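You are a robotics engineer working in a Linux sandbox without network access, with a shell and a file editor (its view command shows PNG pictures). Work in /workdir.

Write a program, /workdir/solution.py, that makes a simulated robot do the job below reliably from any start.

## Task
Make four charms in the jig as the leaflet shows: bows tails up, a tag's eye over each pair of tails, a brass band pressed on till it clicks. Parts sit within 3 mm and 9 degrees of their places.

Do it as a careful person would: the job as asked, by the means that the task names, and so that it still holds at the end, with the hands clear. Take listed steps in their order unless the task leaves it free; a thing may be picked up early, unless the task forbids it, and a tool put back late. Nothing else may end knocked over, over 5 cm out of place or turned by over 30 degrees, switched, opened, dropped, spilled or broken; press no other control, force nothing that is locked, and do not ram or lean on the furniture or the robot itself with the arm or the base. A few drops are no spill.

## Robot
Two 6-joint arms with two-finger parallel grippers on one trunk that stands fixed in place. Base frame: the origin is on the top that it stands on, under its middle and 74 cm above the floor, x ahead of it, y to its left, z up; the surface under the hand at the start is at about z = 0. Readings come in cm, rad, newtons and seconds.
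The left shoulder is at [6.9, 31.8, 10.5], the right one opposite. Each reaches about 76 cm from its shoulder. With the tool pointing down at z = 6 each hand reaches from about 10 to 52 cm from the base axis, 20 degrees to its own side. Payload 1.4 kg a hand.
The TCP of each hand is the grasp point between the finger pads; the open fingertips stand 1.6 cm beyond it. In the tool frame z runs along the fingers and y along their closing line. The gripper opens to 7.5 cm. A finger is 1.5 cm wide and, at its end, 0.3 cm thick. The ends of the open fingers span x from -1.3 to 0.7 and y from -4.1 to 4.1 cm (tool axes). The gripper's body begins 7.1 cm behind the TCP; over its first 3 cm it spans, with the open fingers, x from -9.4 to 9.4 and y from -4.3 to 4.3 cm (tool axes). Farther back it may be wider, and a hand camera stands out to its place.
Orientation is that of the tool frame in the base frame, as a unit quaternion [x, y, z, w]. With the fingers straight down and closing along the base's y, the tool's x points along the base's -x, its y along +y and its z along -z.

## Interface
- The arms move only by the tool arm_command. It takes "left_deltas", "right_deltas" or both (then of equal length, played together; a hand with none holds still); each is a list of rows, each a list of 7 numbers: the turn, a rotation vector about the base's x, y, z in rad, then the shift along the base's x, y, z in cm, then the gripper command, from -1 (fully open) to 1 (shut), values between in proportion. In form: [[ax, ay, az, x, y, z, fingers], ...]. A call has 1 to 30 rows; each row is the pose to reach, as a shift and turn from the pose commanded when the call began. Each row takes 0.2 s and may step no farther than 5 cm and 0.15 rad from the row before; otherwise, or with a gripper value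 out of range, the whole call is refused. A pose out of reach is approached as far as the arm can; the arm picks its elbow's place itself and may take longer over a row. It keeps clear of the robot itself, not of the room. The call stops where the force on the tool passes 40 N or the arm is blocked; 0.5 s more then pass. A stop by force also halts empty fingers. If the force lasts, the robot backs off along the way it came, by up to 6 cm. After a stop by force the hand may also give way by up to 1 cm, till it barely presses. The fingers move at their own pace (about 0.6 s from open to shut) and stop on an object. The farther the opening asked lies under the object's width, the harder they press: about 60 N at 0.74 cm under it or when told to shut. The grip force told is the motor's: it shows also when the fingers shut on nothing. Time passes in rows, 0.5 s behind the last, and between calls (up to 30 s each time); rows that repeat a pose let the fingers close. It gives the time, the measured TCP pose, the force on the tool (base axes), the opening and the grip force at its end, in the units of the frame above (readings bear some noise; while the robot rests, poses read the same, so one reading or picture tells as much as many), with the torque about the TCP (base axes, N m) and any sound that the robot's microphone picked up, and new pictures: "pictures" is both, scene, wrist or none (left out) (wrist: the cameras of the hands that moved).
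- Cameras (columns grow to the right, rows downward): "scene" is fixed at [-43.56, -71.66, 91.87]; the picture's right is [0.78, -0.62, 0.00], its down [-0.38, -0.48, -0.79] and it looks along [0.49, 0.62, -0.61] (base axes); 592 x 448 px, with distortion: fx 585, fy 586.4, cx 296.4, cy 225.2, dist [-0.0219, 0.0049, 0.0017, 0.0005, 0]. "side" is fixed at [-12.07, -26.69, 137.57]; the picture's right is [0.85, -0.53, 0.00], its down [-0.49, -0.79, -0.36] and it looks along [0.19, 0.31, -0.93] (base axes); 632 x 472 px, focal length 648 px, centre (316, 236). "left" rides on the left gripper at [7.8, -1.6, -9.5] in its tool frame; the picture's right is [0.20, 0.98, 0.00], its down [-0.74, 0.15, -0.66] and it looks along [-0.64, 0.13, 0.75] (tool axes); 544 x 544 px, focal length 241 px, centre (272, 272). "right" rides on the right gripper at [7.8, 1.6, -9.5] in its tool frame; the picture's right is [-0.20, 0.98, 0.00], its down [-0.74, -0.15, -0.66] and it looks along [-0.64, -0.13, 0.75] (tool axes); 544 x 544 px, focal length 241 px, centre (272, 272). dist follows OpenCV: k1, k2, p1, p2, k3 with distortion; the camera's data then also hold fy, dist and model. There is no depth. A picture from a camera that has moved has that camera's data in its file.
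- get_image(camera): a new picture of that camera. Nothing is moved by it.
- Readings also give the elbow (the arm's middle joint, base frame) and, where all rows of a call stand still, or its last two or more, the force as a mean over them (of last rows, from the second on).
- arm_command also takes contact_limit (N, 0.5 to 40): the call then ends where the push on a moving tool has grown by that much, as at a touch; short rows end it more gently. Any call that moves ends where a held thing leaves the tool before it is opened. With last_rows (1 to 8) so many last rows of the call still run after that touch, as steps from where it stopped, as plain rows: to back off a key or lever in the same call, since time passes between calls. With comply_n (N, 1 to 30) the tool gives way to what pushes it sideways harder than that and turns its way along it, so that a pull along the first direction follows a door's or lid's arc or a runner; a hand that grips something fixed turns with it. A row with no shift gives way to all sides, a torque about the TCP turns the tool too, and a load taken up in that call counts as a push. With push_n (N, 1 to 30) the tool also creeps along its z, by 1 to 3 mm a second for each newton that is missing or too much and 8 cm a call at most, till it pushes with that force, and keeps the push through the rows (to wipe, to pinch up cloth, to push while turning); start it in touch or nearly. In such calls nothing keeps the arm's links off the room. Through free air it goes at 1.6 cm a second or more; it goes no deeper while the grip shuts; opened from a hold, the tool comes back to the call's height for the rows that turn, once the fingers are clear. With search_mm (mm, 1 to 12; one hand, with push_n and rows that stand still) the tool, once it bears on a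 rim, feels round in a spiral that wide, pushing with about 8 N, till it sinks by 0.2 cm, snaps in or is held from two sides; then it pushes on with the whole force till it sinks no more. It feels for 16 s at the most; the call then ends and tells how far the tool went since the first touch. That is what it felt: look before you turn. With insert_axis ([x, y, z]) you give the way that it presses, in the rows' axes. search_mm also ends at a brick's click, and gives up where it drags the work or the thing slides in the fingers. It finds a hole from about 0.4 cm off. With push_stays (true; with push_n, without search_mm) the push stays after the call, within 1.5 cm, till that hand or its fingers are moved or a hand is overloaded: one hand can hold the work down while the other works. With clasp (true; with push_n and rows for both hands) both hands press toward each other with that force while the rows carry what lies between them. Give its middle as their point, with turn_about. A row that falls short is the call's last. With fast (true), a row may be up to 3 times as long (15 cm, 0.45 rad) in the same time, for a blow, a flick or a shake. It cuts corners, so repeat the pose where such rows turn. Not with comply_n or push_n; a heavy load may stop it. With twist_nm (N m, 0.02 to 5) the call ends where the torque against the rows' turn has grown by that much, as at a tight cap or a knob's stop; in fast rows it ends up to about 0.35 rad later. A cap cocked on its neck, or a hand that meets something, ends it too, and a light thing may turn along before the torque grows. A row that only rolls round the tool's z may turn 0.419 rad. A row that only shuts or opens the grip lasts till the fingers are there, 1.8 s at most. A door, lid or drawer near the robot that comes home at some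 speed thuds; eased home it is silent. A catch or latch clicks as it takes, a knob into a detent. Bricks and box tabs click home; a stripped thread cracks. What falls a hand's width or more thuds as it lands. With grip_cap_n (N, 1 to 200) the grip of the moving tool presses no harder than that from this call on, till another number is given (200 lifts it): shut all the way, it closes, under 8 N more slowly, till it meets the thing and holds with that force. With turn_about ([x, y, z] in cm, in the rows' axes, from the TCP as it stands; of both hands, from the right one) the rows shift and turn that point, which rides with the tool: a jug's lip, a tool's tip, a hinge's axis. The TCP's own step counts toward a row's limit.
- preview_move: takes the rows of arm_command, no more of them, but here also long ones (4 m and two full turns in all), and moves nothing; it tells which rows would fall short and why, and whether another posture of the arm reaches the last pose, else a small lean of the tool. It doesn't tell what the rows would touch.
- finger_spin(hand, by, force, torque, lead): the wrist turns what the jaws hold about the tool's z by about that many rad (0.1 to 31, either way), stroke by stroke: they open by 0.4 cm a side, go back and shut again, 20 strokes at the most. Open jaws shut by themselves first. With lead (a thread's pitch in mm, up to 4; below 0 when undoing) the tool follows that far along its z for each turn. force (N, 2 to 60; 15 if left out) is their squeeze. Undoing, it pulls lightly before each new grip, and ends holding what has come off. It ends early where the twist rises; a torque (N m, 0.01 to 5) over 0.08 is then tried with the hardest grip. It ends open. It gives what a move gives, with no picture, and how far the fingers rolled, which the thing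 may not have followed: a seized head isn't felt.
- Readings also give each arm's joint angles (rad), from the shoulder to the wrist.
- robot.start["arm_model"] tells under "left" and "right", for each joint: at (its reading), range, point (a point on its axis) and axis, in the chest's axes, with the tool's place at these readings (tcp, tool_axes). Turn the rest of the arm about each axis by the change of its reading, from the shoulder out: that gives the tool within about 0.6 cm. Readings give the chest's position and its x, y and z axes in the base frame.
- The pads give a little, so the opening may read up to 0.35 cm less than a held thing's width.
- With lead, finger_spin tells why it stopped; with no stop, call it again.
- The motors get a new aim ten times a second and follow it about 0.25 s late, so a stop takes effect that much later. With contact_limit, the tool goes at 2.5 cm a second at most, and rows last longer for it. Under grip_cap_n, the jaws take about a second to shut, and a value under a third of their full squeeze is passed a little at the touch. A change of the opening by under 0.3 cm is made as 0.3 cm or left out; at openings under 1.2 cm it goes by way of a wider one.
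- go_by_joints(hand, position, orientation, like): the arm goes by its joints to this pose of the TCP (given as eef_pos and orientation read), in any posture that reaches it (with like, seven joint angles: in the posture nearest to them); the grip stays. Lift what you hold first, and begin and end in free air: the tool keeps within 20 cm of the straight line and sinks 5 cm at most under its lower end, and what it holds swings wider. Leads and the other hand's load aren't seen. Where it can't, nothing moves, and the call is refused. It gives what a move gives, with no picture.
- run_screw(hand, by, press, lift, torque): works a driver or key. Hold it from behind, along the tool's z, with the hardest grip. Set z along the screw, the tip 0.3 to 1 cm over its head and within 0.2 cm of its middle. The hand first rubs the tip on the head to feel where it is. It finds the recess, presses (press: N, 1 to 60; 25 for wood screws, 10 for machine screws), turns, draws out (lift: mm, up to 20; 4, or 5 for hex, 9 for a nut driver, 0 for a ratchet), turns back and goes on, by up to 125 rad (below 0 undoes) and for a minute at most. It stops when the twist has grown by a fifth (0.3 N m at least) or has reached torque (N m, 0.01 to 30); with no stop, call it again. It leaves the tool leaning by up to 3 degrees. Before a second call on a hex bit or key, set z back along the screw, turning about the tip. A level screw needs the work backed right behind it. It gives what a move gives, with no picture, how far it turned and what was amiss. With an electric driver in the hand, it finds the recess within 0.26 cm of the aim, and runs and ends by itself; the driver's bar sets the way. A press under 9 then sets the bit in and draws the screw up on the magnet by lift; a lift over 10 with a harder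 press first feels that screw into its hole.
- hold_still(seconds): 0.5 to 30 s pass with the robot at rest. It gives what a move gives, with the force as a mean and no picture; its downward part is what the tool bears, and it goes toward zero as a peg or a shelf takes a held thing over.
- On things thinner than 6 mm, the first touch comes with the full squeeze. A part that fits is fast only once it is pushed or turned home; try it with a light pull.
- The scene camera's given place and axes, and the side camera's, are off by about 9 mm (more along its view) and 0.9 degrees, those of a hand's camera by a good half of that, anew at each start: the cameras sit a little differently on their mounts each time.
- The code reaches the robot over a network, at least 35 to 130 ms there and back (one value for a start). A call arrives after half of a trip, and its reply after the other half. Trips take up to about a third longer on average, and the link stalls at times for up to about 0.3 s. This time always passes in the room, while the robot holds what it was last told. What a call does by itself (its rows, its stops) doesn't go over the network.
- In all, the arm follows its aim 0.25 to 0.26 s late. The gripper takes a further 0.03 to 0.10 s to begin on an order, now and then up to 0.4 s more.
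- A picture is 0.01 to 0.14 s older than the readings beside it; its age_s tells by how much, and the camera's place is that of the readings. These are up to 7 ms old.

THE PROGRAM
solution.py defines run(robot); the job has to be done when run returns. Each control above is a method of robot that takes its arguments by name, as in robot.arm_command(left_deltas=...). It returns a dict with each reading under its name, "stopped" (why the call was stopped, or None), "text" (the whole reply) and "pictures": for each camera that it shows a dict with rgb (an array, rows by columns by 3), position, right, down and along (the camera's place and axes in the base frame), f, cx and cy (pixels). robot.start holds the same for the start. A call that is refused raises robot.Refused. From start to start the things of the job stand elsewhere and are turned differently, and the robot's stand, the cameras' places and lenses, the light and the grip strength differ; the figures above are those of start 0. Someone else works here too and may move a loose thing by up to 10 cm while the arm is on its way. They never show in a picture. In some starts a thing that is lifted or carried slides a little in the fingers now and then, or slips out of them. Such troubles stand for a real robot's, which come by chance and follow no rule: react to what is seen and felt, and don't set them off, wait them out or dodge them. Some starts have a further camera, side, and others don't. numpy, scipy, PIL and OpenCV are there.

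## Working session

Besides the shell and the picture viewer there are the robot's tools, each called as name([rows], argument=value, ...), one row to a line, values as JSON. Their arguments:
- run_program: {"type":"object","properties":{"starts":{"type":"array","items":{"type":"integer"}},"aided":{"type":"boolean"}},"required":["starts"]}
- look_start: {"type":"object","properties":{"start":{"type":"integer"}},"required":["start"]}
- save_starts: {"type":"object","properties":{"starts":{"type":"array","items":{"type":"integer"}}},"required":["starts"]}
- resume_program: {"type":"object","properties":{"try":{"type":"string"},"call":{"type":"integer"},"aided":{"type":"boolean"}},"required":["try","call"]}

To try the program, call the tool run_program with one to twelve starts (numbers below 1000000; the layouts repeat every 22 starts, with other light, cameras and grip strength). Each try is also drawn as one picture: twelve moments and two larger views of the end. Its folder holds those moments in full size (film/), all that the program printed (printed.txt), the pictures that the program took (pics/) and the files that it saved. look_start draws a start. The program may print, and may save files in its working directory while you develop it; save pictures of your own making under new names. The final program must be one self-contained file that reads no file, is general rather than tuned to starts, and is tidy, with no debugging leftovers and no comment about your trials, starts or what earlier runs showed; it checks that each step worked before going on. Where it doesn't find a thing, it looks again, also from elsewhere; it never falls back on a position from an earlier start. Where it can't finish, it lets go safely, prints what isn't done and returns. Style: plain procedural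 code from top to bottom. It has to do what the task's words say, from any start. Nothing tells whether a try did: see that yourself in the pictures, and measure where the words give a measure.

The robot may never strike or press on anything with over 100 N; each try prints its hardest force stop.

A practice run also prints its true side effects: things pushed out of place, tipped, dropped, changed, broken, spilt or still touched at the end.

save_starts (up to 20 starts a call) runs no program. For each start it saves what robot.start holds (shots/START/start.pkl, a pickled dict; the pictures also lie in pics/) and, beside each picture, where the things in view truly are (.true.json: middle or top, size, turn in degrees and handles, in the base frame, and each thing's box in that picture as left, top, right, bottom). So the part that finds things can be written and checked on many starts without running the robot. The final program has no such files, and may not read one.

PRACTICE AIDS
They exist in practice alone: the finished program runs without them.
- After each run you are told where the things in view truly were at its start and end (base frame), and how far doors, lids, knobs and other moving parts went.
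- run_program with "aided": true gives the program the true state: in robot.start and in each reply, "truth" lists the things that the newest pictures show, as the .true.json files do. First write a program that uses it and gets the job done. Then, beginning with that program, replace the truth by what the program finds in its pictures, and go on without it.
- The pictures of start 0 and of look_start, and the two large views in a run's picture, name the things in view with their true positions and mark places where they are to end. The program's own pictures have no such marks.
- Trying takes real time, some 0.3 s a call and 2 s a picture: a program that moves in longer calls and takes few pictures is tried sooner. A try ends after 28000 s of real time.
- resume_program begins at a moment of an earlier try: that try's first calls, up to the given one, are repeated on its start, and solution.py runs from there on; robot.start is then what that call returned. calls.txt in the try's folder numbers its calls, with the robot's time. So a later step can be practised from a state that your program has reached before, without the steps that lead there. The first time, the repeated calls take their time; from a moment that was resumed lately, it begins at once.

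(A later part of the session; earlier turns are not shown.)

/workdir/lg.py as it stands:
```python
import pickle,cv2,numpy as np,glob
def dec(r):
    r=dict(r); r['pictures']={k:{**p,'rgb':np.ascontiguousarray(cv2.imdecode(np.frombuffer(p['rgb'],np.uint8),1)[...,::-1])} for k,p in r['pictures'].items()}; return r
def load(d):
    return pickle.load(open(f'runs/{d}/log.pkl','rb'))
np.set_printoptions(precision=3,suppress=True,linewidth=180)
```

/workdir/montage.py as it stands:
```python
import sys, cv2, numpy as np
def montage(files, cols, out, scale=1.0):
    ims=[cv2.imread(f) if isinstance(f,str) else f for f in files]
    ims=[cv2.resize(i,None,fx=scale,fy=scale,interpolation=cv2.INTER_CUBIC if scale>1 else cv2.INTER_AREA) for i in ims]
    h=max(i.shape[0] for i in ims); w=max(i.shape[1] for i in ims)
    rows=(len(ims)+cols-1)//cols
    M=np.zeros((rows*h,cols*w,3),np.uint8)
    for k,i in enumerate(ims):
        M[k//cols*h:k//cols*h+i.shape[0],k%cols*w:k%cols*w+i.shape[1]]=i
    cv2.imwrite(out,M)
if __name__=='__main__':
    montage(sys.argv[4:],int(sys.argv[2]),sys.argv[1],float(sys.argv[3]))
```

```bash
cd /workdir && cat src/f_job.py | head -420
```

```text
# ---------------------------------------------------------------- fine moves

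def newest_view(hand):
    return view_of(hand, world['reply']['pictures'][hand])


def look(hand, name=None):
    """Learns from the hand's newest picture; gives the fixtures that it shows, and the named part if it does."""
    view = newest_view(hand)
    near = [fixture for fixture in FIXTURES if norm((pose_of(fixture) - tool_pose(hand))[:2, 3]) < 30]
    seen = [fixture for fixture in near if align(view, fixture, search=(0.7, 1.4))]
    return seen + ([name] if name and align(view, name, (6, 3, 2), 0.45) else [])


def move(hand, goal, step=2.0):
    """Goes straight to a pose nearby, making up for the joints' known errors and their friction."""
    arm = arms[hand]
    change = joints(hand, goal) - joints(hand, tool_pose(hand))
    lag = 0.4 * (joints(hand, arm['aim']) - arm['q']) + 0.0045 * np.tanh(change / 0.008)
    q = np.clip(arm['q'] + change + lag, LIMITS[:, 0] + 0.005, LIMITS[:, 1] - 0.005)
    play({hand: line_path(hand, forward(hand, q), step)}, pictures='wrist')


def miss_of(hand, goal):
    return ((tool_pose(hand) - goal) @ shift(z=TIP))[:3, 3]


def servo(hand, goal_of, name, tolerance, tries):
    """Moves and looks until the tool is at a goal that the pictures refine; gives the things last seen."""
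    for _ in range(tries):
        move(hand, goal_of())
        seen = look(hand, name)
        miss = miss_of(hand, goal_of())
        trace('miss', miss, arms[hand]['force'], seen)
        if norm(miss[:2]) < tolerance and abs(miss[2]) < 1.5 * tolerance:
            break
    require(norm(miss[:2]) < 1.2, 'the hand does not get where it is sent')
    return seen


def set_fingers(hand, gap, **options):
    arms[hand]['grip'] = grip_for(gap)
    play({hand: [arms[hand]['aim']] * 2}, pictures='wrist', **options)


def rise(hand):
    """Draws the hand up; shut fingers let go if what they hold does not come along."""
    start = tool_pose(hand)
    move(hand, shift(z=2.2) @ start, 0.8)
    if arms[hand]['grip'] > 0.9 and (tool_pose(hand) - start)[2, 3] < 0.8:
        trace('CAUGHT', (tool_pose(hand) - start)[2, 3])
        set_fingers(hand, arms[hand]['gap'] + 1.0)
    move(hand, above(hand, start))


# ---------------------------------------------------------------- parts that have strayed

def close_views(spot):
    """Pictures of a spot from several sides, each with the camera's pose as it was known then."""
    views = []
    for hand in sorted(HANDS, key=lambda hand: norm(spot - base_of(hand))):
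        x, y, _ = spot - base_of(hand)
        swing, radius = np.arctan2(y, x), np.hypot(x, y)
        for aside, ahead in ((-10, 1), (-4, 5), (4, -1), (10, 3)) if len(views) < 3 else ():
            park(other(hand))
            arms[hand]['grip'] = grip_for(0.8)
            stands = [polar(hand, swing + aside / radius, np.clip(radius + ahead, 18, 33) - back, 10.5 + back / 2)
                      for back in (0, 4, 8)]
            if any(clearance(hand, q, 1.0) > 1 and travel(hand, forward(hand, q), pictures='wrist') for q in stands):
                look(hand)
                views.append(dict(newest_view(hand), camera=camera_pose(newest_view(hand))))
    return views


def find_stray(pose):
    """Takes a close look at something red near this pose, and notes it if it is a bow or a tag."""
    for name in loose_parts('bow') + loose_parts('tag'):
        if 'home' not in things[name] and apart(pose_of(name), pose) < 4.5:
            del things[name]
    spot = np.array([*pose[:2, 3], floor_at(pose[:3, 3]) / 2 + 0.6])
    windows, centre = red_windows(close_views(spot), spot)
    if len(windows) > 1:
        fits = {kind: fit_stray(kind, windows, centre) for kind in ('bow', 'tag')}
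        kind = max(fits, key=lambda kind: fits[kind][0])
        score, pose, level = fits[kind]
        if score > 0.4:
            name = add_part(kind, pose, doubt=-8 * score, lying=not level or pose[2, 2] < 0.8, perched=perched(centre))
            rest_part(name, pose, 0.1 if perched(centre) else 0.4, 0.003 if level else 0.02)


def search_again(swings, rings):
    views = look_round(swings, rings)
    take_stock(views)
    for pose, count in sightings(views, 'red'):
        if count > 1:
            find_stray(pose)


# ---------------------------------------------------------------- taking a part

SQUEEZE = {'bow': 15, 'tag': 200, 'band': 200}


def find_again(hand, name):
    """Checks, from above a part, that it is there or has been moved nearby, and learns its exact place."""
    thing, kind, view, seen = things[name], things[name]['kind'], newest_view(hand), look(hand)
    if kind == 'band' and 'home' not in thing:
        return find_band_again(view, name)
    if 'home' in thing:
        require(thing['home'][0] in seen, f"the {thing['home'][0]} is not where it was")
        follow_home(name)
    if 'home' in thing or thing['perched'] or (kind == 'tag' and thing['lying']):
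        found = (align(view, name, (6, 3, 2), 0.45, search=(0.4,) * (kind == 'tag'))
                 or shows_part(view, kind, pose_of(name)))
    else:
        found = align(view, name, (8, 4, 2), 0.5, search=(0.4, 0.8, 1.2))
    if found and kind == 'tag' and not ('home' in thing or thing['lying'] or eye_ahead(view, thing['pose'])):
        rest_part(name, thing['pose'] @ turn('z', np.pi), 0.15)
    return found


def find_band_again(view, name):
    """Finds a band where it was, or else the nearest one that is not known to be another."""
    thing = things[name]
    known = [pose_of(part) for part in loose_parts('band')]
    unclaimed = [(apart(pose, thing['pose']), pose) for pose, _ in blobs(view, 'brass')
                 if min(apart(pose, P) for P in known) >= min(apart(pose, thing['pose']), 2.0)]
    distance, pose = min(unclaimed, key=lambda found: found[0], default=(np.inf, None))
    if distance > 2.5 and align(view, name, (6, 3, 2), 0.6, search=(0.4,)):
        return True
    if distance < 12:
        rest_part(name, pose)
        align(view, name, (6, 3, 2), 0.45)
    return distance < 12


def still_there(hand, name):
    """Whether a part whose edges did not match is yet in its place; a band that has shifted a little is followed."""
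    thing, view = things[name], newest_view(hand)
    if thing['kind'] != 'band':
        return shows_part(view, thing['kind'], pose_of(name))
    rest_part(name, thing['pose'])
    return (align(view, name, (6, 3, 2), 0.6, search=(0.4,))
            or any(apart(pose, thing['pose']) < 0.6 for pose, _ in blobs(view, 'brass')))


def holding(hand, name):
    width, gap = things[name]['width'], arms[hand]['gap']
    return 0.08 < gap < width + 0.6 if things[name]['lying'] else width - 0.32 < gap < width + 0.2


def confirm(hand, name):
    """Finds a part again from above it, or else forgets its place."""
    kind, there = things[name]['kind'], find_again(hand, name)
    if not there and ('home' not in things[name] or things[name]['doubt'] >= 3):
        world['empty'].append(things.pop(name)['pose'])
    require(there, f'the {kind} is not where it was')


def approach(plan):
    """Brings the open fingers to just over a part; False if the way or a close look calls for another plan."""
    name, hand, G = plan['name'], plan['hand'], plan['take']
    thing, kind, planned = things[name], things[name]['kind'], pose_of(name)
    plan['at'] = planned @ G
    thing['width'] = width_in(name, G)
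    park(other(hand))
    arms[hand]['grip'] = grip_for(thing['width'] + 1.0)
    onward = joints(hand, above(hand, plan['target'] @ plan['put']))
    if not (travel(hand, above(hand, planned @ G), pictures='wrist') and route(hand, onward)):
        trace('NOWAY', name)
        arms[hand]['failed'].append(joints(hand, plan['at']))
        return False
    confirm(hand, name)
    q = joints(hand, pose_of(name) @ G)
    if (apart(planned, pose_of(name)) > 2.5 or norm(to_vector(inv(planned) @ pose_of(name))[:3]) > 0.35
            or spare_of(hand, q).min() < 0.01 or clearance(hand, q, thing['width'] + 1.0, [name]) < -0.1):
        return False
    for height, tolerance, tries in ((4.0, 0.5, 1), (1.8, 0.2, 3)):
        seen = servo(hand, lambda: shift(z=height) @ pose_of(name) @ G, name, tolerance, tries)
        there = name in seen or still_there(hand, name)
        fallen = (there and kind == 'band' and height > 2 and not thing['lying']
                  and not looks_upright(newest_view(hand), name))
        if fallen or not there:
            trace('LYING' if fallen else 'GONE', name)
            thing['lying'] |= fallen
            move(hand, above(hand, pose_of(name) @ G))
            confirm(hand, name)
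            return False
    return True


def pick(plan):
    """Takes up the part that the fingers are over."""
    name, hand, G = plan['name'], plan['hand'], plan['take']
    kind = things[name]['kind']
    servo(hand, lambda: pose_of(name) @ G, name, 0.12, 4)
    if kind == 'tag' and 'home' not in things[name]:
        move(hand, shift(z=-0.25) @ pose_of(name) @ G)
    set_fingers(hand, 0, grip_cap_n=SQUEEZE[kind])
    require(holding(hand, name), f'the fingers missed the {kind}')
    look(hand)
    off = to_vector(inv(tool_pose(hand)) @ pose_of(name) @ G)
    trace('closed', name, arms[hand]['gap'], off)
    gripped = to_pose(off * [0, 1, kind == 'bow', 1, 0, 1]) @ inv(plan['put'])
    set_thing(name, gripped, (0.01, 0.01, 0.01, 0.1, 0.1, 0.1), hand)
    if 'home' in things[name]:
        loosen(things[name].pop('home')[0])
    rise(hand)
    require(holding(hand, name), f'the {kind} slipped')
    plan['at'] = plan['target'] @ plan['put']


# ---------------------------------------------------------------- placing a part

ENTRY = {'bow': 0.9, 'tag': 2.2, 'band': 1.9}       # height over its seat at which a part meets the jig or the tails
DESCENT = {'bow': (0.6, 0.3, 0), 'tag': (1.95, 1.6, 1.0, 0.4, 0), 'band': (1.6, 1.1, 0.3)}
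# For each try at a seat: the shift along the tool's x and y, and the turn in degrees.
TRIES = {'bow': ((0, 0, 0), (0.07, 0, 0), (-0.07, 0, 0), (0, 0, 5), (0, 0, -5), (0.14, 0, 0), (0, 0, 0)),
         'tag': ((0, 0, 0), (0, 0, 0), (0.15, 0, 0), (-0.15, 0, 0), (0, 0.15, 0), (0, -0.15, 0)),
         'band': ((0, 0, 0), (0.2, 0, 0), (-0.2, 0, 0), (0, 0.15, 0), (0, -0.15, 0), (0.35, 0, 0), (-0.35, 0, 0))}


def set_down(plan):
    """Puts the held part on the table."""
    name, hand = plan['name'], plan['hand']
    goal = plan['target'] @ plan['put']
    fingertips = apply(goal, [(-0.6, 0, TIP), (0.6, 0, TIP)])[:, 2].min()
    goal = shift(z=-min((plan['target'] - plan['place'])[2, 3], fingertips)) @ goal
    require(travel(hand, above(hand, goal), pictures='wrist'), 'no way leads to a free place')
    require(holding(hand, name), f"the {things[name]['kind']} slipped")
    servo(hand, lambda: shift(z=1.2) @ goal, None, 0.25, 2)
    servo(hand, lambda: shift(z=-0.1) @ goal, None, 0.2, 2)
    set_fingers(hand, things[name]['width'] + 1.0)
    rest_part(name, plan['place'], 0.5)
    things[name].update(lying=False, perched=False, tried=goal[:3, 1])
    rise(hand)
    if plan.get('tumbles') and things[name]['kind'] != 'band':
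        find_stray(shift(*apply(plan['place'], SKINS[things[name]['kind']].mean(0))))


def track(hand, name):
    """Follows a held tag, which pivots between the pads if it is pushed."""
    if things[name]['kind'] == 'tag':
        set_thing(name, things[name]['pose'], (0.02, 0.1, 0.01, 0.1, 0.05, 0.05), hand)
        align(newest_view(hand), name)
        trace('track', things[name]['pose'][:3, 3], things[name]['pose'][2, 0])


def insert(plan):
    """Lowers the held part into its seat, unless it slips out; where it is stopped, tries again a little aside."""
    name, hand, station, G = plan['name'], plan['hand'], plan['station'], plan['put']
    kind = things[name]['kind']
    spin = turn('z', yaw_of(inv(seat_of(kind, station)) @ plan['target']))
    key = (EYE_X if kind == 'tag' else 0, 0, 0)

    def goal(height, change=EYE):
        seat = seat_of(kind, station) @ change @ spin
        T = seat @ turn('z', -yaw_of(G @ things[name]['pose'])) @ G
        return shift(*(apply(seat @ shift(z=height), key) - apply(T @ things[name]['pose'], key))) @ T

    def slope():
        return (G @ things[name]['pose'])[2, 0]

    require(travel(hand, above(hand, goal(0)), pictures='wrist'), 'no way leads to the jig')
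    look(hand)
    for count, (*aside, angle) in enumerate(TRIES[kind]):
        change = shift(*(spin @ G)[:2, :2] @ aside) @ turn('z', angle * DEG)
        if not holding(hand, name):
            return
        track(hand, name)
        level = inv(things[name]['pose'])
        if (abs(slope()) > 0.06
                and strain(hand, plan['target'] @ level, things[name]['width'] + 0.8, parts_at(station)) < np.inf):
            G = level
        require(abs(slope()) < 0.3, f'the {kind} has turned in the fingers')
        seen = servo(hand, lambda: goal(ENTRY[kind] + 1.2, change), None, 0.25, 2)
        require('jig' in seen, 'the jig is not to be seen')
        track(hand, name)
        if kind == 'bow' and abs(G[1, 1]) > 0.6:
            things[name]['pose'] = held_bow(newest_view(hand), things[name]['pose'])
        servo(hand, lambda: goal(ENTRY[kind] + 0.3, change), None, 0.08, 6)
        if not holding(hand, name):
            return
        before = slope()
        for height in DESCENT[kind]:
            wanted = change if kind == 'bow' or height > ENTRY[kind] - 0.5 else EYE
            move(hand, goal(height, wanted), 0.4)
            look(hand)
            track(hand, name)
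            short = miss_of(hand, goal(height))
            trace('down', name, height, short, arms[hand]['force'])
            leeway = 0.55 if height else 0.45 + 0.05 * count * (kind == 'bow')
            if short[2] > leeway or (slope() - before > 0.12 and height > 0.9):
                trace('BLOCKED', name, height, short, round(before, 2), round(slope(), 2))
                move(hand, goal(ENTRY[kind] + 0.8, change), 0.8)
                break
        else:
            return
    raise RuntimeError(f'the {kind} does not go in')


def press(hand):
    """Pushes the held band down, a little harder each time, until it clicks."""
    arm = arms[hand]
    for _ in range(28):
        if world['clicked'] or world['reply']['stopped'] or arm['force'][2] > 34:
            break
        step = 0.5 if arm['force'][2] < 27 else 0.25
        play({hand: line_path(hand, shift(z=-step) @ arm['aim'], step / 2)}, may_stop=True)
        trace('press', arm['force'], arm['read'][:3, 3], world['clicked'])
    trace('pressed', arm['force'][2], world['clicked'])
    play({hand: line_path(hand, shift(z=-0.3) @ arm['read'], 1.0)})


def grip_again(plan):
    """Takes hold of a band that sits on the tails and has not clicked, a little higher up."""
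    hand, spin = plan['hand'], turn('z', yaw_of(inv(pose_of('jig')) @ plan['target']))
    for height, tolerance in ((4.0, 0.5), (2.2, 0.15), (0.35, 0.15)):
        servo(hand, lambda: shift(z=height) @ seat_of('band', plan['station']) @ spin @ plan['put'], None, tolerance, 3)
    set_fingers(hand, 0)


def leave_seated(plan):
    """Lets a part go, draws back and checks that the pictures show it in its seat."""
    name, hand, station = plan['name'], plan['hand'], plan['station']
    thing, kind = things[name], things[name]['kind']
    set_fingers(hand, thing['width'] + 0.9)
    thing.update(home=('jig', seat_in_jig(kind, station)), doubt=0.0)
    follow_home(name)
    seen = look(hand, name)
    rise(hand)
    seen += look(hand, name)
    view = newest_view(hand)
    matched = name in seen or (kind == 'tag' and align(view, name, (8, 4, 2), 0.5, search=(0.4, 0.8)))
    trace('result', name, name in seen, matched, to_vector(inv(seat_of(kind, station)) @ pose_of(name)))
    askew = kind != 'band' and matched and norm((seat_of(kind, station) - pose_of(name))[:3, 3]) > 0.4
    shown = shows_part(view, kind, pose_of(name) if askew else seat_of(kind, station))
    if not (world['clicked'] or (shown and (matched or kind != 'tag'))):
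        del things[name]
        raise RuntimeError(f'the {kind} did not reach its seat')
    if askew:
        del thing['home']
        raise RuntimeError(f'the {kind} sits askew')
    thing['station'] = station


def seat_part(plan):
    """Puts the held part in its seat, and presses a band home; gives what is left undone, or None."""
    name, hand = plan['name'], plan['hand']
    world['clicked'] = False
    insert(plan)
    if things[name]['kind'] != 'band':
        return leave_seated(plan)
    for attempt in range(3):
        if attempt:
            trace('SILENT')
            grip_again(plan)
        if holding(hand, name):
            press(hand)
        leave_seated(plan)
        if world['clicked']:
            return None
    return 'the band did not click'


# ---------------------------------------------------------------- the job

KINDS = ('bow', 'tag', 'band')
ORDER = [(kind, 0) for kind in KINDS] + [(kind, station) for kind in KINDS for station in (1, 2, 3)]


def choose(kind, station):
    """A plan for the next move: straight to the seat if one of the parts allows it, else to the table."""
    for name in things:
        if 'home' in things[name]:
            follow_home(name)
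    names = sorted(loose_parts(kind), key=lambda name: things[name]['doubt'])
    seats = spins_of(kind, seat_of(kind, station))
    choices = {name: takings(name, pose_of(name), ways_for(name)) for name in names}
    plans = [plan_transfer(name, choices[name], seats, station) for name in names if not things[name]['lying']]
    best = min(filter(None, plans), key=lambda plan: plan['cost'] + things[plan['name']]['doubt'], default=None)
    limit = things[best['name']]['doubt'] - 4 if best else np.inf
    names.sort(key=lambda name: things[name]['doubt'] + norm((pose_of(name) - seats[0])[:2, 3]) / 30)
    for name in names:
        if things[name]['doubt'] < limit:
            plan = plan_set_down(name, choices[name], station)
            if not plan and kind != 'band' and things[name]['lying']:
                plan = plan_lay_down(name, takings(name, pose_of(name), pinches(name)))
            if plan:
                return plan
    return best


def band_in_the_way():
    """A plan to move a band that lies on or against the jig to the open table, or None."""
    for name in loose_parts('band'):
        if room_from('jig', pose_of(name)) < 1.5 and things[name]['doubt'] < 4.5:
            plan = plan_set_down(name, takings(name, pose_of(name), ways_for(name)), 1)
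            if plan:
                return plan
    return None


def free_hands(station):
    """After trouble: lifts the hands, and puts down what they still hold."""
    for hand in HANDS:
        name = held_by(hand)
        if name and not holding(hand, name):
            del things[name]
            name = None
        if not name and arms[hand]['grip'] > 0.9:
            set_fingers(hand, arms[hand]['gap'] + 1.0)
        if tool_pose(hand)[2, 3] < 8.5:
            rise(hand)
        if name:
            choices = [(0, hand, *[inv(things[name]['pose'])] * 2)]
            plan = plan_set_down(name, choices, station) or plan_lay_down(name, choices)
            require(plan, 'there is no free place on the table')
```

```bash
cd /workdir && sed -n 420,600p src/f_job.py; ls runs/035_start163 | head; grep -n "" runs/035_start163/printed.txt | head -5
```

```text
            require(plan, 'there is no free place on the table')
            set_down(plan)


def fit_part(kind, station):
    """Brings a part of that kind to its seat; gives what went wrong, or None."""
    troubles = []
    searched = True
    for _ in range(20):
        plan = None
        try:
            if not searched:
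                free_hands(station)
                search_again(*ROUNDS[2 - len(troubles) % 2])
                searched = True
            plan = (kind != 'band' and band_in_the_way()) or choose(kind, station)
            require(plan, f'no {kind} within reach was found')
            trace('plan', plan['name'], plan['station'], plan['hand'], plan['cost'], plan['take'][:3, 2], plan['target'][:3, 3])
            if not approach(plan):
                trace('REPLAN', plan['name'])
                things[plan['name']]['doubt'] += 0.3
                continue
            pick(plan)
            if plan['station'] is not None:
                return seat_part(plan)
            trace('RELAY', plan['name'])
            set_down(plan)
        except Exception as trouble:
            trace('TROUBLE', kind, station, trouble)
            troubles.append(str(trouble))
            searched = False
            if plan and plan['name'] in things:
                things[plan['name']]['doubt'] += 3
                if len(troubles) > 1:
                    arms[plan['hand']]['failed'].append(joints(plan['hand'], plan['at']))
            if len(troubles) > 5:
                break
    return troubles[-1] if troubles else f'no {kind} could be taken'


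def make_charms(todo):
    """Does the steps in their order and strikes them off; a charm that lacks a part is left as it is."""
    for kind, station in ORDER:
        if not any(step[1] == station for step in todo[:todo.index((kind, station))]):
            trouble = fit_part(kind, station)
            if trouble:
                print(f'Charm {station + 1} has no {kind}: {trouble}.')
                free_hands(station)
            else:
                todo.remove((kind, station))


def let_go(hand):
    """Lowers the held part until it is just over what lies below, or touches, and opens the fingers."""
    name = held_by(hand)
    points = np.vstack([apply(pose_of(name), SKINS[things[name]['kind']]), apply(tool_pose(hand), (0, 0, TIP))])
    drop = max(min(point[2] - floor_at(point, 0.5) for point in points) - 0.3, 0.1)
    play({hand: line_path(hand, shift(z=-drop) @ arms[hand]['aim'], 0.5)}, may_stop=True, contact_limit=10)
    set_fingers(hand, arms[hand]['gap'] + 1.0)
    del things[name]


def withdraw():
    """Leaves both hands empty, lifted and drawn back."""
    for hand in HANDS:
        if held_by(hand):
            let_go(hand)
        if tool_pose(hand)[2, 3] < 8.5:
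            rise(hand)
    for hand in HANDS:
        park(hand)


def run(robot):
    begin(robot)
    todo = list(ORDER)
    try:
        survey()
        make_charms(todo)
    except Exception as trouble:
        print(f'Stopped: {trouble}.')
    try:
        withdraw()
    except Exception as trouble:
        print(f'The arms were not drawn back: {trouble}.')
    if todo:
        print('Not done: ' + ', '.join(f'the {kind} of charm {station + 1}' for kind, station in todo) + '.')
calls.txt
film
film.png
log.pkl
pics
printed.txt
solution.py
states.pkl
trace.txt
1:188 TROUBLE band 1 the fingers missed the band
2:268 TROUBLE band 3 the fingers missed the band
3:302 BLOCKED band 17 1.6 [-0.031 -0.051  0.688] 0.0 0.0
4:calls 328 real 1663 cpu 44
```

```bash
cd /workdir && cat src/c_see.py
```

```text
# ---------------------------------------------------------------- pictures

def view_of(hand, picture):
    """A picture with the arm's readings and its maps of colour."""
    rgb = picture['rgb'].astype(np.float32)
    soft = cv2.GaussianBlur(rgb, (0, 0), 0.8)
    total = soft.sum(2) + 15
    return dict(hand=hand, rgb=rgb, q=arms[hand]['q'], gap=arms[hand]['gap'], f=picture['f'],
                centre=np.array([picture['cx'], picture['cy']]) - 0.5, light=total / 3,
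                red=(soft[..., 0] - soft[..., 1]) / total, yellow=(soft[..., 1] - soft[..., 2]) / total)


def colour_mask(view, colour):
    red, yellow = view['red'], view['yellow']
    if colour == 'green':
        return (red < -0.2) & (yellow > 0.04)
    if colour == 'grey':
        return (abs(red) < 0.1) & (abs(yellow) < 0.05) & (view['light'] > 45)
    if colour == 'wood':
        return (red > 0.02) & (red + 2 * yellow > 0.17)
    if colour == 'brass':
        return (red > -0.05) & (yellow > 0.18)
    if colour == 'brass on red':
        return (red > 0) & (yellow > 0.1)
    return red > 0.3


def pixels(view, points):
    return points[..., :2] / np.maximum(points[..., 2:], 0.5) * view['f'] + view['centre']


def tool_pose(hand, q=None):
    """Where the tool truly is, as far as the filter knows."""
    arm = arms[hand]
    return forward(hand, (arm['q'] if q is None else q) + arm['bias'] + arm['play'])


def pose_of(name):
    thing = things[name]
    return tool_pose(thing['hand']) @ thing['pose'] if thing['hand'] else thing['pose']


def camera_pose(view):
    return view['camera'] if 'camera' in view else tool_pose(view['hand'], view['q']) @ arms[view['hand']]['mount']


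def corners_of(boxes):
    return np.array([[b[i, 0], b[j, 1], b[k, 2]] for b in boxes for i in (0, 1) for j in (0, 1) for k in (0, 1)])


def gripper_mask(view):
    """True where the hand's own fingers and body fill the picture."""
    if 'mask' not in view:
        finger = np.array([[0.7, -0.05, 1.62], [0.7, 0.36, 1.62], [-0.75, -0.05, 1.55], [0.7, 2.6, -5.2],
                           [0.7, -0.05, -6.5], [-4.1, -0.05, -2.4], [-7, 0, -7], [-7, 3, -7], [0.7, 2.6, -6.5]])
        hulls = [(finger + [0, view['gap'] / 2, 0]) * [1, side, 1] for side in (-1, 1)]
        hulls.append(corners_of(np.array([box(-9, 1, -6, 6, -14, -6)])))
        mask = np.zeros(view['light'].shape, np.uint8)
        for hull in hulls:
            uv = pixels(view, apply(inv(arms[view['hand']]['mount']), hull))
            cv2.fillConvexPoly(mask, cv2.convexHull(np.rint(uv).astype(np.int32)), 1)
        view['mask'] = cv2.dilate(mask, np.ones((3, 3))) > 0
    return view['mask']


def in_sight(view, uv):
    at = np.rint(uv).astype(int)
    inside = ((at >= 4) & (at < np.array(view['light'].shape[::-1]) - 4)).all(-1)
    at = at * inside[..., None]
    return inside & ~gripper_mask(view)[at[..., 1], at[..., 0]]


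def behind(points, eye, boxes):
    """True for the points that one of the boxes hides from the eye."""
    ray = (eye - points)[:, None] + 1e-9
    a = (boxes[:, 0] + 0.03 - points[:, None]) / ray
    b = (boxes[:, 1] - 0.03 - points[:, None]) / ray
    enter, leave = np.minimum(a, b).max(2), np.maximum(a, b).min(2)
    return ((enter < leave) & (enter > 0) & (enter < 1)).any(1)


def outline(view, edges, X):
    """Of edges at pose X before the camera: the points on view, their outward normals in the picture, their colours."""
    point, along, out, colour = (edges[:, k:k + 3].copy() for k in (0, 3, 6, 9))
    when, radius, angle = edges[:, 12:].T
    ray = inv(X)[:3, 3] - point
    ray /= norm(ray, axis=1)[:, None]
    r = radius > 0
    across = np.cross(along[r], ray[r])
    across /= norm(across, axis=1)[:, None] + 1e-9
    out[r] = np.cos(angle[r, None]) * across + np.sin(angle[r, None]) * np.cross(ray[r], across)
    along[r] = np.cross(ray[r], out[r])
    point += radius[:, None] * out
    uv = pixels(view, apply(X, point))
    normal = (pixels(view, apply(X, point + 1e-3 * along)) - uv)[:, ::-1] * [1, -1]
    normal *= np.sign(((pixels(view, apply(X, point + 1e-3 * out)) - uv) * normal).sum(1))[:, None]
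    normal /= norm(normal, axis=1)[:, None] + 1e-12
    shown = (when * (ray * out).sum(1) >= 0) & (apply(X, point)[:, 2] > 2)
    return point[shown], normal[shown], colour[shown]


def nearest_steps(view, uv, normal, colour, reach):
    """Along each normal, the offset and the strength of the best step in colour."""
    s = np.arange(-reach - 2.5, reach + 2.6, 0.5)
    profile = 0
    for k in (-1, 0, 1):
        at = uv[:, None] + normal[:, None] * s[:, None] + k * (normal[:, ::-1] * [1, -1])[:, None]
        u, v = at.astype(np.float32).transpose(2, 0, 1)
        profile = profile + cv2.remap(view['rgb'], u, v, cv2.INTER_LINEAR, None, cv2.BORDER_REPLICATE) / 3
    taps = (-0.06, -0.25, -0.5, -0.48, 0, 0.48, 0.5, 0.25, 0.06)
    slope = sum(tap * profile[:, k:len(s) - 8 + k] for k, tap in enumerate(taps))
    s = s[4:-4]
    step = np.where(colour.any(1)[:, None], np.einsum('nsc,nc->ns', slope, colour), norm(slope, axis=2))
    peak = (step[:, 1:-1] >= step[:, :-2]) & (step[:, 1:-1] > step[:, 2:])
    k = np.argmax(peak * step[:, 1:-1] * np.exp(-0.5 * (s[1:-1] / reach) ** 2), 1) + 1
    n = np.arange(len(uv))
    a, b, c = step[n, k - 1], step[n, k], step[n, k + 1]
    return s[k] + np.clip(0.25 * (a - c) / np.minimum(a - 2 * b + c, -1e-6), -0.5, 0.5), b * peak[n, k - 1]


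def fit_edges(sights, X0, prior, start, reaches):
    """Moves a shape from pose X0 (before the camera) until its edges meet those in the pictures.

    sights lists (view, edges, test for points that can be seen). Gives the move, its
    covariance, the number of points on view and the share of them that met an edge.
    """
    motion, stiffness = np.array(start, float), inv(prior)
    for reach in reaches:
        X = X0 @ to_pose(motion)
        found, count = [], 0
        for view, edges, visible in sights:
            point, normal, colour = outline(view, edges, X)
            keep = visible(point, X)
            if keep.sum() < 6:
                return motion, prior, 0, 0.0
            point, normal, colour = point[keep], normal[keep], colour[keep]
            uv = pixels(view, apply(X, point))
            offset, strength = nearest_steps(view, uv, normal, colour, reach)
            found.append(np.c_[point, normal, uv + normal * offset[:, None]][strength > 6])
            count += len(point)
        point, normal, target = np.split(np.vstack(found), [3, 5], axis=1)
        noise = max(0.25, reach / 10) ** 2 * (1 + len(point) / 20)
        for width in np.array([1, 0.5, 0.25, 0.2, 0.2]) * max(reach, 2.5):
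            X = X0 @ to_pose(motion)
            seen = apply(X, point)
            miss = ((target - pixels(view, seen)) * normal).sum(1)
            pull = np.c_[normal, -(normal * seen[:, :2]).sum(1) / seen[:, 2]] * view['f'] / seen[:, 2:]
            J = np.c_[np.cross(point, pull @ X[:3, :3]), pull @ X0[:3, :3]]
            weighted = J.T / (1 + (miss / width) ** 2) / noise
            covariance = inv(weighted @ J + stiffness)
            motion = motion + covariance @ (weighted @ miss - stiffness @ motion)
    return motion, covariance, count, (abs(miss) < 1).sum() / count


def calibrate_mount(hand, views):
    """Finds the camera's true place on the hand from the outlines of the fingers."""
    X0 = inv(arms[hand]['mount'])
    axis = np.arange(-1.5, 1.51, 0.1)
    shifts = np.stack(np.meshgrid(axis, axis, axis), -1).reshape(-1, 3)
    image = np.mean([cv2.GaussianBlur(np.sqrt(view['rgb']), (0, 0), 1.5) for view in views], 0)
    du, dv = cv2.Sobel(image, -1, 1, 0), cv2.Sobel(image, -1, 0, 1)
    score = 0
    for point, normal, _ in zip(*outline(views[0], finger_edges(hand, views[0]['gap']), X0)):
        u, v = np.clip(np.rint(pixels(views[0], apply(X0, point + shifts))), 0, len(image) - 1).astype(int).T
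        score = score + np.minimum(norm(du[v, u] * normal[0] + dv[v, u] * normal[1], axis=1), 3)
    sights = [(view, finger_edges(hand, view['gap']), lambda point, X: np.ones(len(point), bool)) for view in views]
    prior = np.diag([0.02] * 3 + [1.0] * 3) ** 2
    motion = fit_edges(sights, X0, prior, np.r_[0, 0, 0, shifts[score.argmax()]], (6, 3, 2))[0]
    arms[hand]['mount'] = inv(X0 @ to_pose(motion))


# ---------------------------------------------------------------- the filter
# Its state has six numbers for each thing (a small move of it) and two sets of six for
# each arm: the joints' lasting bias, and their play, which fades as the arm moves on.

BIAS = np.array([0.01, 0.03, 0.03, 0.04, 0.04, 0.04])
PLAY = np.array([0.003, 0.004, 0.005, 0.006, 0.004, 0.004])
ON_TABLE = (0.001, 0.001, 0.2, 4.0, 4.0, 0.01)
FIT_ERROR = (0.002, 0.002, 0.002, 0.01, 0.01, 0.01)


def slot(key):
    if key not in world['slots']:
        world['slots'].append(key)
        world['cov'] = np.pad(world['cov'], (0, 6))
    k = 6 * world['slots'].index(key)
    return slice(k, k + 6)


def set_spread(key, spread, pose=EYE):
    s, axes = slot(key), np.kron(np.eye(2), pose[:3, :3])
    world['cov'][s, :] = world['cov'][:, s] = 0
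    world['cov'][s, s] = axes.T @ np.diag(np.square(spread)) @ axes


def set_thing(name, pose, spread, hand=None):
    """Notes a thing's pose and how unsure that is, in the base's axes or those of the hand that holds it."""
    things.setdefault(name, {}).update(kind=name.split()[0], pose=pose, hand=hand)
    set_spread(name, spread, pose)


def loosen(name):
    """Allows for a thing having been nudged along the table."""
    world['cov'][slot(name), slot(name)] += np.diag(np.square((0, 0, 0.01, 0.15, 0.15, 0)))


def fade_play(hand, q):
    arm, s = arms[hand], slot((hand, 'play'))
    keep = 0.97 * np.exp(-norm(q - arm['q_seen']) / 0.4) if (q != arm['q_seen']).any() else 1.0
    world['cov'][s, :] *= keep
    world['cov'][:, s] *= keep
    world['cov'][s, s] += np.diag(PLAY ** 2 * (1 - keep ** 2))
    arm.update(play=arm['play'] * keep, q_seen=q)


def align(view, name, reaches=(8, 4, 2), least=0.55, start=None, search=()):
    """Matches a thing in a picture and, if it fits, lets the filter learn from it.

    The match begins at the expected pose, or at start. While it is poor, it is begun
    anew on rings round that pose, whose radii search lists.
    """
    hand, thing = view['hand'], things[name]
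    fade_play(hand, view['q'])
    camera = camera_pose(view)
    pose = pose_of(name)
    H = np.zeros((6, len(world['cov'])))
    H[:, slot(name)] = np.eye(6)
    if not thing['hand']:
        tool = tool_pose(hand, view['q'])
        J = [to_vector(inv(pose) @ tool @ inv(tool_pose(hand, view['q'] + 1e-5 * e)) @ pose) / 1e-5 for e in np.eye(6)]
        H[:, slot((hand, 'bias'))] = H[:, slot((hand, 'play'))] = np.transpose(J)
    prior = H @ world['cov'] @ H.T + np.diag(np.square(FIT_ERROR))
    blockers = [(inv(pose_of(near)) @ pose, SHAPES[things[near]['kind']][0]) for near in things
                if norm(pose_of(near)[:3, 3] - pose[:3, 3]) < 20 and (near != name or name in FIXTURES)]

    def visible(point, X):
        keep = in_sight(view, pixels(view, apply(X, point)))
        for T, boxes in blockers:
            keep &= ~behind(apply(T, point), apply(T, inv(X)[:3, 3]), boxes)
        return keep

    def fit(aside):
        first = (np.zeros(6) if start is None else to_vector(inv(pose) @ start)) + np.r_[0, 0, 0, aside, 0]
        return fit_edges([(view, SHAPES[thing['kind']][1], visible)], inv(camera) @ pose, prior, first, reaches)

    enough = 0.15 * len(SHAPES[thing['kind']][1])
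    motion, covariance, count, share = fit((0, 0))
    for radius in search:
        if count >= enough and share < 0.8:
            best = max((fit(radius * np.array([np.cos(a), np.sin(a)])) for a in np.arange(8) * 45 * DEG),
                       key=lambda result: result[3] * (result[2] >= enough))
            if best[3] > share + 0.15:
                motion, covariance, count, share = best
    surprise = motion @ inv(prior) @ motion
    trace('align', name, count, round(share, 2), round(surprise, 1), motion, np.sqrt(np.diag(covariance)))
    if count < enough or share < least or (surprise > 60 and (share < 0.8 or count < 60)):
        return False
    gain = world['cov'] @ H.T @ inv(prior)
    change = gain @ motion
    world['cov'] -= gain @ (prior - covariance) @ gain.T
    for key in world['slots']:
        if key in things:
            things[key]['pose'] = things[key]['pose'] @ to_pose(change[slot(key)])
        elif key[0] in HANDS:
            arms[key[0]][key[1]] = arms[key[0]][key[1]] + change[slot(key)]
    return True


# ---------------------------------------------------------------- the table from above

def grid_of(xs, ys):
    return np.stack(np.meshgrid(xs, ys, indexing='ij'), -1)


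CELL = 0.5
GRID = grid_of(np.arange(-10, 80, CELL), np.arange(-95, 95, CELL))


def top_map(views, colour, height):
    """Per cell of the grid: 1 where the views show that colour, -1 where another, 0 where unseen."""
    votes, weights = 0, 0
    points = np.dstack([GRID, np.full(GRID.shape[:2], height)])
    for view in views:
        camera = camera_pose(view)
        seen = apply(inv(camera), points)
        uv = pixels(view, seen).astype(np.float32)
        steepness = (camera[2, 3] - height) / norm(seen, axis=2)
        weight = in_sight(view, uv) * (seen[..., 2] > 2) * (steepness > 0.3) * steepness ** 2
        mask = colour_mask(view, colour).astype(np.float32)
        votes = votes + weight * (2 * cv2.remap(mask, uv[..., 0], uv[..., 1], cv2.INTER_LINEAR) - 1)
        weights = weights + weight
    return (votes / (weights + 0.01)).astype(np.float32)


def plan_view(x, y):
    return [(-x - 1.5, x + 1.5, -y - 1.5, y + 1.5, -1), (-x, x, -y, y, 1)]


# Per thing: its colour, the height at which that is looked for, and the patches that do (1) and don't (-1) have it.
LOOKS = {'jig': ('grey', 1.0, plan_view(4.25, 15)),
         'holder': ('wood', 1.2, plan_view(5.4, 7.4)),
         'rest': ('wood', 0.7, plan_view(6.6, 8.8)),
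         'leaflet': ('grey', 0.0, [(-2.5, 5, -26, 26, -1), (0, 12, -21, 21, 1)])}


def best_match(views, name):
    """The score (up to 1) and the pose of the place on the table that looks most like that thing."""
    colour, height, patches = LOOKS[name]
    image = top_map(views, colour, height)
    for known in set(FIXTURES) & set(things) - {name}:
        x, y, _ = apply(inv(pose_of(known)), np.dstack([GRID, image])).transpose(2, 0, 1)
        image[(abs(x) < SHAPES[known][0][0, 1, 0] + 1) & (abs(y) < SHAPES[known][0][0, 1, 1] + 1)] = -1
    half = int(np.hypot(*np.abs(patches[0])[[1, 3]]) / CELL) + 1
    offsets = grid_of(*[np.arange(-half, half + 1) * CELL] * 2)
    best = (-1, EYE)
    for yaw in np.arange(-90, 90, 4) * DEG:
        x, y = (offsets @ turn('z', yaw)[:2, :2]).transpose(2, 0, 1)
        kernel = np.zeros(x.shape, np.float32)
        for x0, x1, y0, y1, sign in patches:
            kernel[(x >= x0) & (x <= x1) & (y >= y0) & (y <= y1)] = sign
        kernel /= 2 * np.where(kernel > 0, (kernel > 0).sum(), (kernel < 0).sum())
        score = cv2.filter2D(image, -1, kernel, borderType=cv2.BORDER_CONSTANT)
        at = np.unravel_index(score.argmax(), score.shape)
        if score[at] > best[0]:
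            best = (score[at], shift(*GRID[at]) @ turn('z', yaw))
    return best


def begin(robot):
    world.clear(), arms.clear(), things.clear()
    world.update(robot=robot, slots=[], cov=np.zeros((0, 0)), count=0, empty=[], green=np.zeros(GRID.shape[:2], bool))
    arms.update({hand: dict(grip=-1.0, bias=np.zeros(6), play=np.zeros(6), failed=[], stopped=False) for hand in HANDS})
    take_readings(robot.start)
    for hand, arm in arms.items():
        picture = robot.start['pictures'][hand]
        camera = shift(*picture['position'])
        axes = np.transpose([picture[key] for key in ('right', 'down', 'along')])
        camera[:3, :3] = Rotation.from_matrix(axes).as_matrix()
        arm.update(aim=arm['read'], mount=inv(arm['read']) @ camera, q_seen=arm['q'])
        set_spread((hand, 'bias'), BIAS)
        set_spread((hand, 'play'), PLAY)
```

```bash
cd /workdir && cat lib.py; cat dev.py; cat g47.py
```

```text
from lg import *
from geo import zoom
from montage import montage
import glob as _g, types
VERB=[True]
def trace(*a):
    if VERB[0]: print(*a)
for _f in sorted(_g.glob('/workdir/src/*.py')): exec(compile(open(_f).read(),_f,'exec'))
def views_from(L,ks,hands=HANDS):
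    out=[]
    for k in ks:
        r=dec(L[k][2])
        if 'time' in r: take_readings(r)
        for h in hands:
            if h in r['pictures']: v=view_of(h,r['pictures'][h]); v['k']=k; out.append(v)
    return out
def start_from(L): begin(types.SimpleNamespace(start=dec(L[0][2])))
def overlay(view,names,win=(0,0,544,400),s=2,mask=False):
    im=zoom(np.clip(255*(view['rgb']/255)**.8,0,255).astype(np.uint8),*win,s,0)
    for n in names:
        X=inv(camera_pose(view))@pose_of(n); P,N,C=outline(view,SHAPES[things[n]['kind']][1],X)
        if not len(P): continue
        keep=in_sight(view,pixels(view,apply(X,P)))&~behind(P,inv(X)[:3,3],SHAPES[things[n]['kind']][0])
        for u in pixels(view,apply(X,P[keep])): cv2.circle(im,tuple(((u+.5-win[:2])*s*4).astype(int)),5,(255,255,0) if things[n]['kind'] in('bow','tag','band') else (255,0,255),-1,cv2.LINE_AA,2)
    if mask:
        cs,_=cv2.findContours(gripper_mask(view).astype(np.uint8),cv2.RETR_LIST,cv2.CHAIN_APPROX_NONE)
        for c in cs: cv2.polylines(im,[((c+.5-win[:2])*s).astype(np.int32)],True,(0,255,255))
    return im
def xyy(T): return np.r_[T[:3,3],np.degrees(np.arctan2(T[1,0],T[0,0]))]
class Try:
    def __init__(s,d): s.L=load(d); s.S=pickle.load(open(f'runs/{d}/states.pkl','rb'))
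    def at(s,k,before=False,hand=None):
        """state after the program has digested reply k (or before), and the view of reply k"""
        t,a,w=pickle.loads(s.S[k-1 if before else k]); things.clear(); things.update(t); arms.clear(); arms.update(a); world.clear(); world.update(w)
        for h in HANDS: arms[h].setdefault('failed',[]); arms[h].setdefault('stopped',False)
        world.setdefault('empty',[])
        r=dec(s.L[k][2])
        if 'time' in r: take_readings(r)
        hs=[h for h in HANDS if h in r['pictures'] and hand in (None,h)]
        return view_of(hs[0],r['pictures'][hs[0]]) if hs else None
def sheet(ims,out,n=3):
    ims=list(ims)
    while len(ims)%n and len(ims)>n: ims.append(ims[0]*0)
    cv2.imwrite(out,np.vstack([np.hstack(ims[i:i+n]) for i in range(0,len(ims),n)]))
def around(view,p,h):
    u=pixels(view,apply(inv(camera_pose(view)),p)); u=np.clip(np.rint(u).astype(int),h,544-h); return (u[0]-h,u[1]-h,u[0]+h,u[1]+h)


# ---- development recorder
import pickle as _pickle, time as _time, traceback as _tb, copy as _copy
_run = run
def _snap():
    return _pickle.dumps((things, arms, {k: v for k, v in world.items() if k not in ('robot', 'reply', 'view', 'views')}))
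class _Rec:
    def __init__(s, robot):
        s._r = robot; s.start = robot.start; s.Refused = robot.Refused; s.log = []; s.states = []; s._put('start', {}, robot.start)
    def _put(s, name, kw, r):
        d = dict(r)
        d['pictures'] = {k: {a: (cv2.imencode('.png', b[..., ::-1], [cv2.IMWRITE_PNG_COMPRESSION, 1])[1].tobytes() if a == 'rgb' else b) for a, b in p.items()} for k, p in (r.get('pictures') or {}).items()}
        s.log.append((name, kw, d))
    def __getattr__(s, name):
        f = getattr(s._r, name)
        def g(**kw):
            state = _snap(); r = f(**kw); s.states.append(state); s._put(name, kw, r); world['n'] = len(s.log) - 1; return r
        return g
def run(robot):
    rec = _Rec(robot); t0 = _time.time()
    try: _run(rec)
    except Exception: print(_tb.format_exc())
    try: rec.arm_command(left_deltas=[[0,0,0,0,0,0,arms['left']['grip']]], pictures='both')
    except Exception: pass
    rec.states.append(_snap())
    print('calls', len(rec.log), 'real', round(_time.time() - t0), 'cpu', round(_time.process_time()))
    _pickle.dump(rec.log, open('log.pkl', 'wb')); _pickle.dump(rec.states, open('states.pkl', 'wb'))
# true place of the held band in the tool frame (tool as estimated over the jig) minus the believed one
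from lib import *
import glob,sys
VERB[0]=False; rows=[]
for d in sorted(sum((glob.glob(f'runs/{r}_*') for r in sys.argv[1:]),[])):
    T=Try(d[5:]); lines=[l.split() for l in open(d+'/trace.txt')]; last=None
    for i,w in enumerate(lines):
        if w[1]=='miss': last=' '.join(w)
        if w[1]=='closed' and w[2]=='band': kc=int(w[0]); fx=[f for f in FIXTURES if f in last]; 
        if w[1]=='down' and w[2]=='band' and w[4]=='1.6':
            k=int(w[0])-2; name='band '+w[3]; v=T.at(k); h=v['hand']; r=T.L[k][2]
            c=[np.array(t['centre']) for t in r.get('truth',[]) if 'crimp band' in t['name'] and 'box' not in t['name']]
            P=apply(pose_of(name),(0,0,.5)); c=[x for x in c if norm(x-P)<1.5]
            if not c: continue
            e=c[0]-P; T.at(kc); rows.append((e[2],len(fx),d[5:],kc,h,tool_pose(h)[:3,3].round(1),round(tool_pose(h)[2,2],2)))
E_=np.array([r[:2] for r in rows])
for m,n in((E_[:,1]==0,'no fixture'),(E_[:,1]>0,'fixture')): print(n,m.sum(),E_[m,0].mean().round(3),E_[m,0].std().round(3),np.sort(E_[m,0]).round(2)[[0,1,2,-3,-2,-1]])
for r in sorted(rows,key=lambda r:r[0])[:8]: print(round(r[0],2),*r[1:])
```

```bash
cd /workdir && awk '$1>=176 && $1<=190' runs/035_start163/trace.txt | cut -c1-220 | head -80
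```

```text
176 align jig 216 0.9 0.6 [ 0.001 -0.001  0.001 -0.008  0.047 -0.016] [0.002 0.002 0.001 0.007 0.008 0.017]
176 align rest 56 1.0 1.7 [ 0.002  0.003 -0.001 -0.032  0.002 -0.002] [0.002 0.002 0.002 0.02  0.021 0.034]
176 align tag 8 20 1.0 0.1 [0.002 0.006 0.002 0.003 0.004 0.007] [0.019 0.01  0.007 0.024 0.012 0.043]
176 track [-0.146 -0.007  1.23 ] -0.07795717826483091
176 down tag 8 1.95 [-0.012 -0.109 -0.109] [-0.2  1.4  1. ]
177 align jig 217 0.9 1.7 [ 0.001 -0.001  0.003 -0.013  0.041 -0.002] [0.002 0.002 0.001 0.007 0.008 0.016]
177 align rest 54 1.0 1.4 [ 0.001  0.001  0.001  0.026 -0.01   0.011] [0.002 0.002 0.002 0.02  0.021 0.033]
177 align tag 8 20 1.0 0.0 [ 0.001  0.001  0.001 -0.003  0.002  0.009] [0.019 0.009 0.006 0.024 0.012 0.043]
177 track [-0.143 -0.005  1.222] -0.07739168580349161
177 down tag 8 1.6 [0.04  0.006 0.082] [1.3 2.4 0.6]
178 align jig 191 0.91 0.2 [-0.001 -0.    -0.001  0.005  0.007 -0.012] [0.002 0.002 0.001 0.007 0.007 0.015]
178 align rest 51 1.0 2.1 [ 0.001  0.002 -0.001 -0.041 -0.004  0.012] [0.002 0.002 0.002 0.02  0.021 0.033]
178 align tag 8 18 1.0 0.3 [ 0.002  0.003  0.001 -0.005  0.001  0.026] [0.019 0.01  0.007 0.024 0.012 0.043]
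178 track [-0.135 -0.004  1.197] -0.0745665738731883
178 down tag 8 1.0 [ 0.021 -0.02  -0.132] [-0.1  1.5  0.6]
179 align jig 185 0.92 0.2 [-0.001 -0.     0.    -0.01   0.012 -0.021] [0.002 0.002 0.001 0.007 0.007 0.014]
179 align rest 49 1.0 1.3 [ 0.001  0.002 -0.001 -0.029 -0.001  0.004] [0.002 0.002 0.002 0.02  0.021 0.032]
179 align tag 8 18 1.0 0.3 [ 0.     0.007 -0.004 -0.008 -0.003  0.021] [0.019 0.01  0.007 0.024 0.012 0.043]
179 track [-0.126 -0.007  1.178] -0.06775874823840865
179 down tag 8 0.4 [ 0.003 -0.04  -0.061] [-0.5  0.2  1.4]
180 align jig 181 0.92 0.9 [-0.    -0.001  0.002 -0.044  0.006  0.01 ] [0.002 0.002 0.001 0.007 0.007 0.014]
180 align rest 47 1.0 0.4 [ 0.001  0.001 -0.    -0.003 -0.001 -0.   ] [0.002 0.002 0.002 0.02  0.021 0.031]
180 align tag 8 18 1.0 0.2 [-0.005 -0.006  0.003  0.01  -0.008 -0.003] [0.019 0.011 0.007 0.025 0.013 0.043]
180 track [-0.136 -0.014  1.18 ] -0.07409177929335863
180 down tag 8 0 [0.055 0.021 0.043] [-0.9 -0.3  1.3]
181 align jig 167 0.91 0.7 [-0.001 -0.    -0.001  0.035 -0.016 -0.014] [0.002 0.002 0.001 0.007 0.007 0.016]
181 align rest 47 1.0 1.5 [ 0.001  0.001 -0.    -0.009 -0.01   0.021] [0.002 0.002 0.002 0.02  0.021 0.03 ]
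181 align tag 8 42 0.83 4.9 [ 0.     0.004 -0.001  0.062  0.03  -0.041] [0.004 0.004 0.006 0.013 0.008 0.019]
183 align jig 287 0.89 1.5 [-0.003 -0.001 -0.004  0.098 -0.123 -0.006] [0.002 0.003 0.001 0.008 0.011 0.021]
183 align rest 75 1.0 2.5 [0.001 0.002 0.001 0.009 0.024 0.021] [0.002 0.002 0.001 0.009 0.014 0.022]
183 align tag 8 42 0.95 1.0 [-0.     0.001 -0.001 -0.014  0.    -0.013] [0.004 0.004 0.004 0.012 0.007 0.021]
183 result tag 8 True True [ 0.     0.004 -0.002  0.045  0.033 -0.012]
183 colour tag 8 1.0
183 plan band 17 1 right 2.0247947966931714 [ 0.483  0.129 -0.866] [21.876 18.012  2.885]
183 travel right [ 31.828 -24.597  10.5  ] 1
184 align rest 0 0.0 0.0 [0. 0. 0. 0. 0. 0.] [0.005 0.009 0.006 0.284 0.139 0.128]
184 align band 17 42 0.71 0.5 [ 0.002 -0.007 -0.     0.173  0.011  0.153] [0.005 0.006 0.06  0.108 0.02  0.103]
185 align rest 0 0.0 0.0 [0. 0. 0. 0. 0. 0.] [0.005 0.008 0.006 0.244 0.126 0.116]
185 align band 17 42 0.79 0.3 [-0.     0.001 -0.     0.036 -0.029 -0.055] [0.005 0.005 0.06  0.082 0.015 0.066]
185 miss [ 0.055 -0.052 -0.027] [1.9 0.1 1.8] ['band 17']
185 bore band 17 0.5455438
186 align rest 0 0.0 0.0 [0. 0. 0. 0. 0. 0.] [0.005 0.007 0.006 0.204 0.116 0.106]
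186 align band 17 42 0.83 1.7 [ 0.001 -0.     0.001  0.01   0.105 -0.051] [0.005 0.005 0.06  0.08  0.016 0.05 ]
186 miss [ 0.029 -0.019  0.028] [ 0.4 -0.5  0.6] ['band 17']
187 align rest 0 0.0 0.0 [0. 0. 0. 0. 0. 0.] [0.005 0.007 0.006 0.195 0.11  0.103]
187 align band 17 42 0.74 0.6 [-0.    -0.    -0.001  0.003 -0.055 -0.041] [0.005 0.005 0.06  0.078 0.016 0.036]
187 miss [-0.045 -0.    -0.098] [-1.3  0.2  1.6] ['band 17']
188 TROUBLE band 1 the fingers missed the band
```

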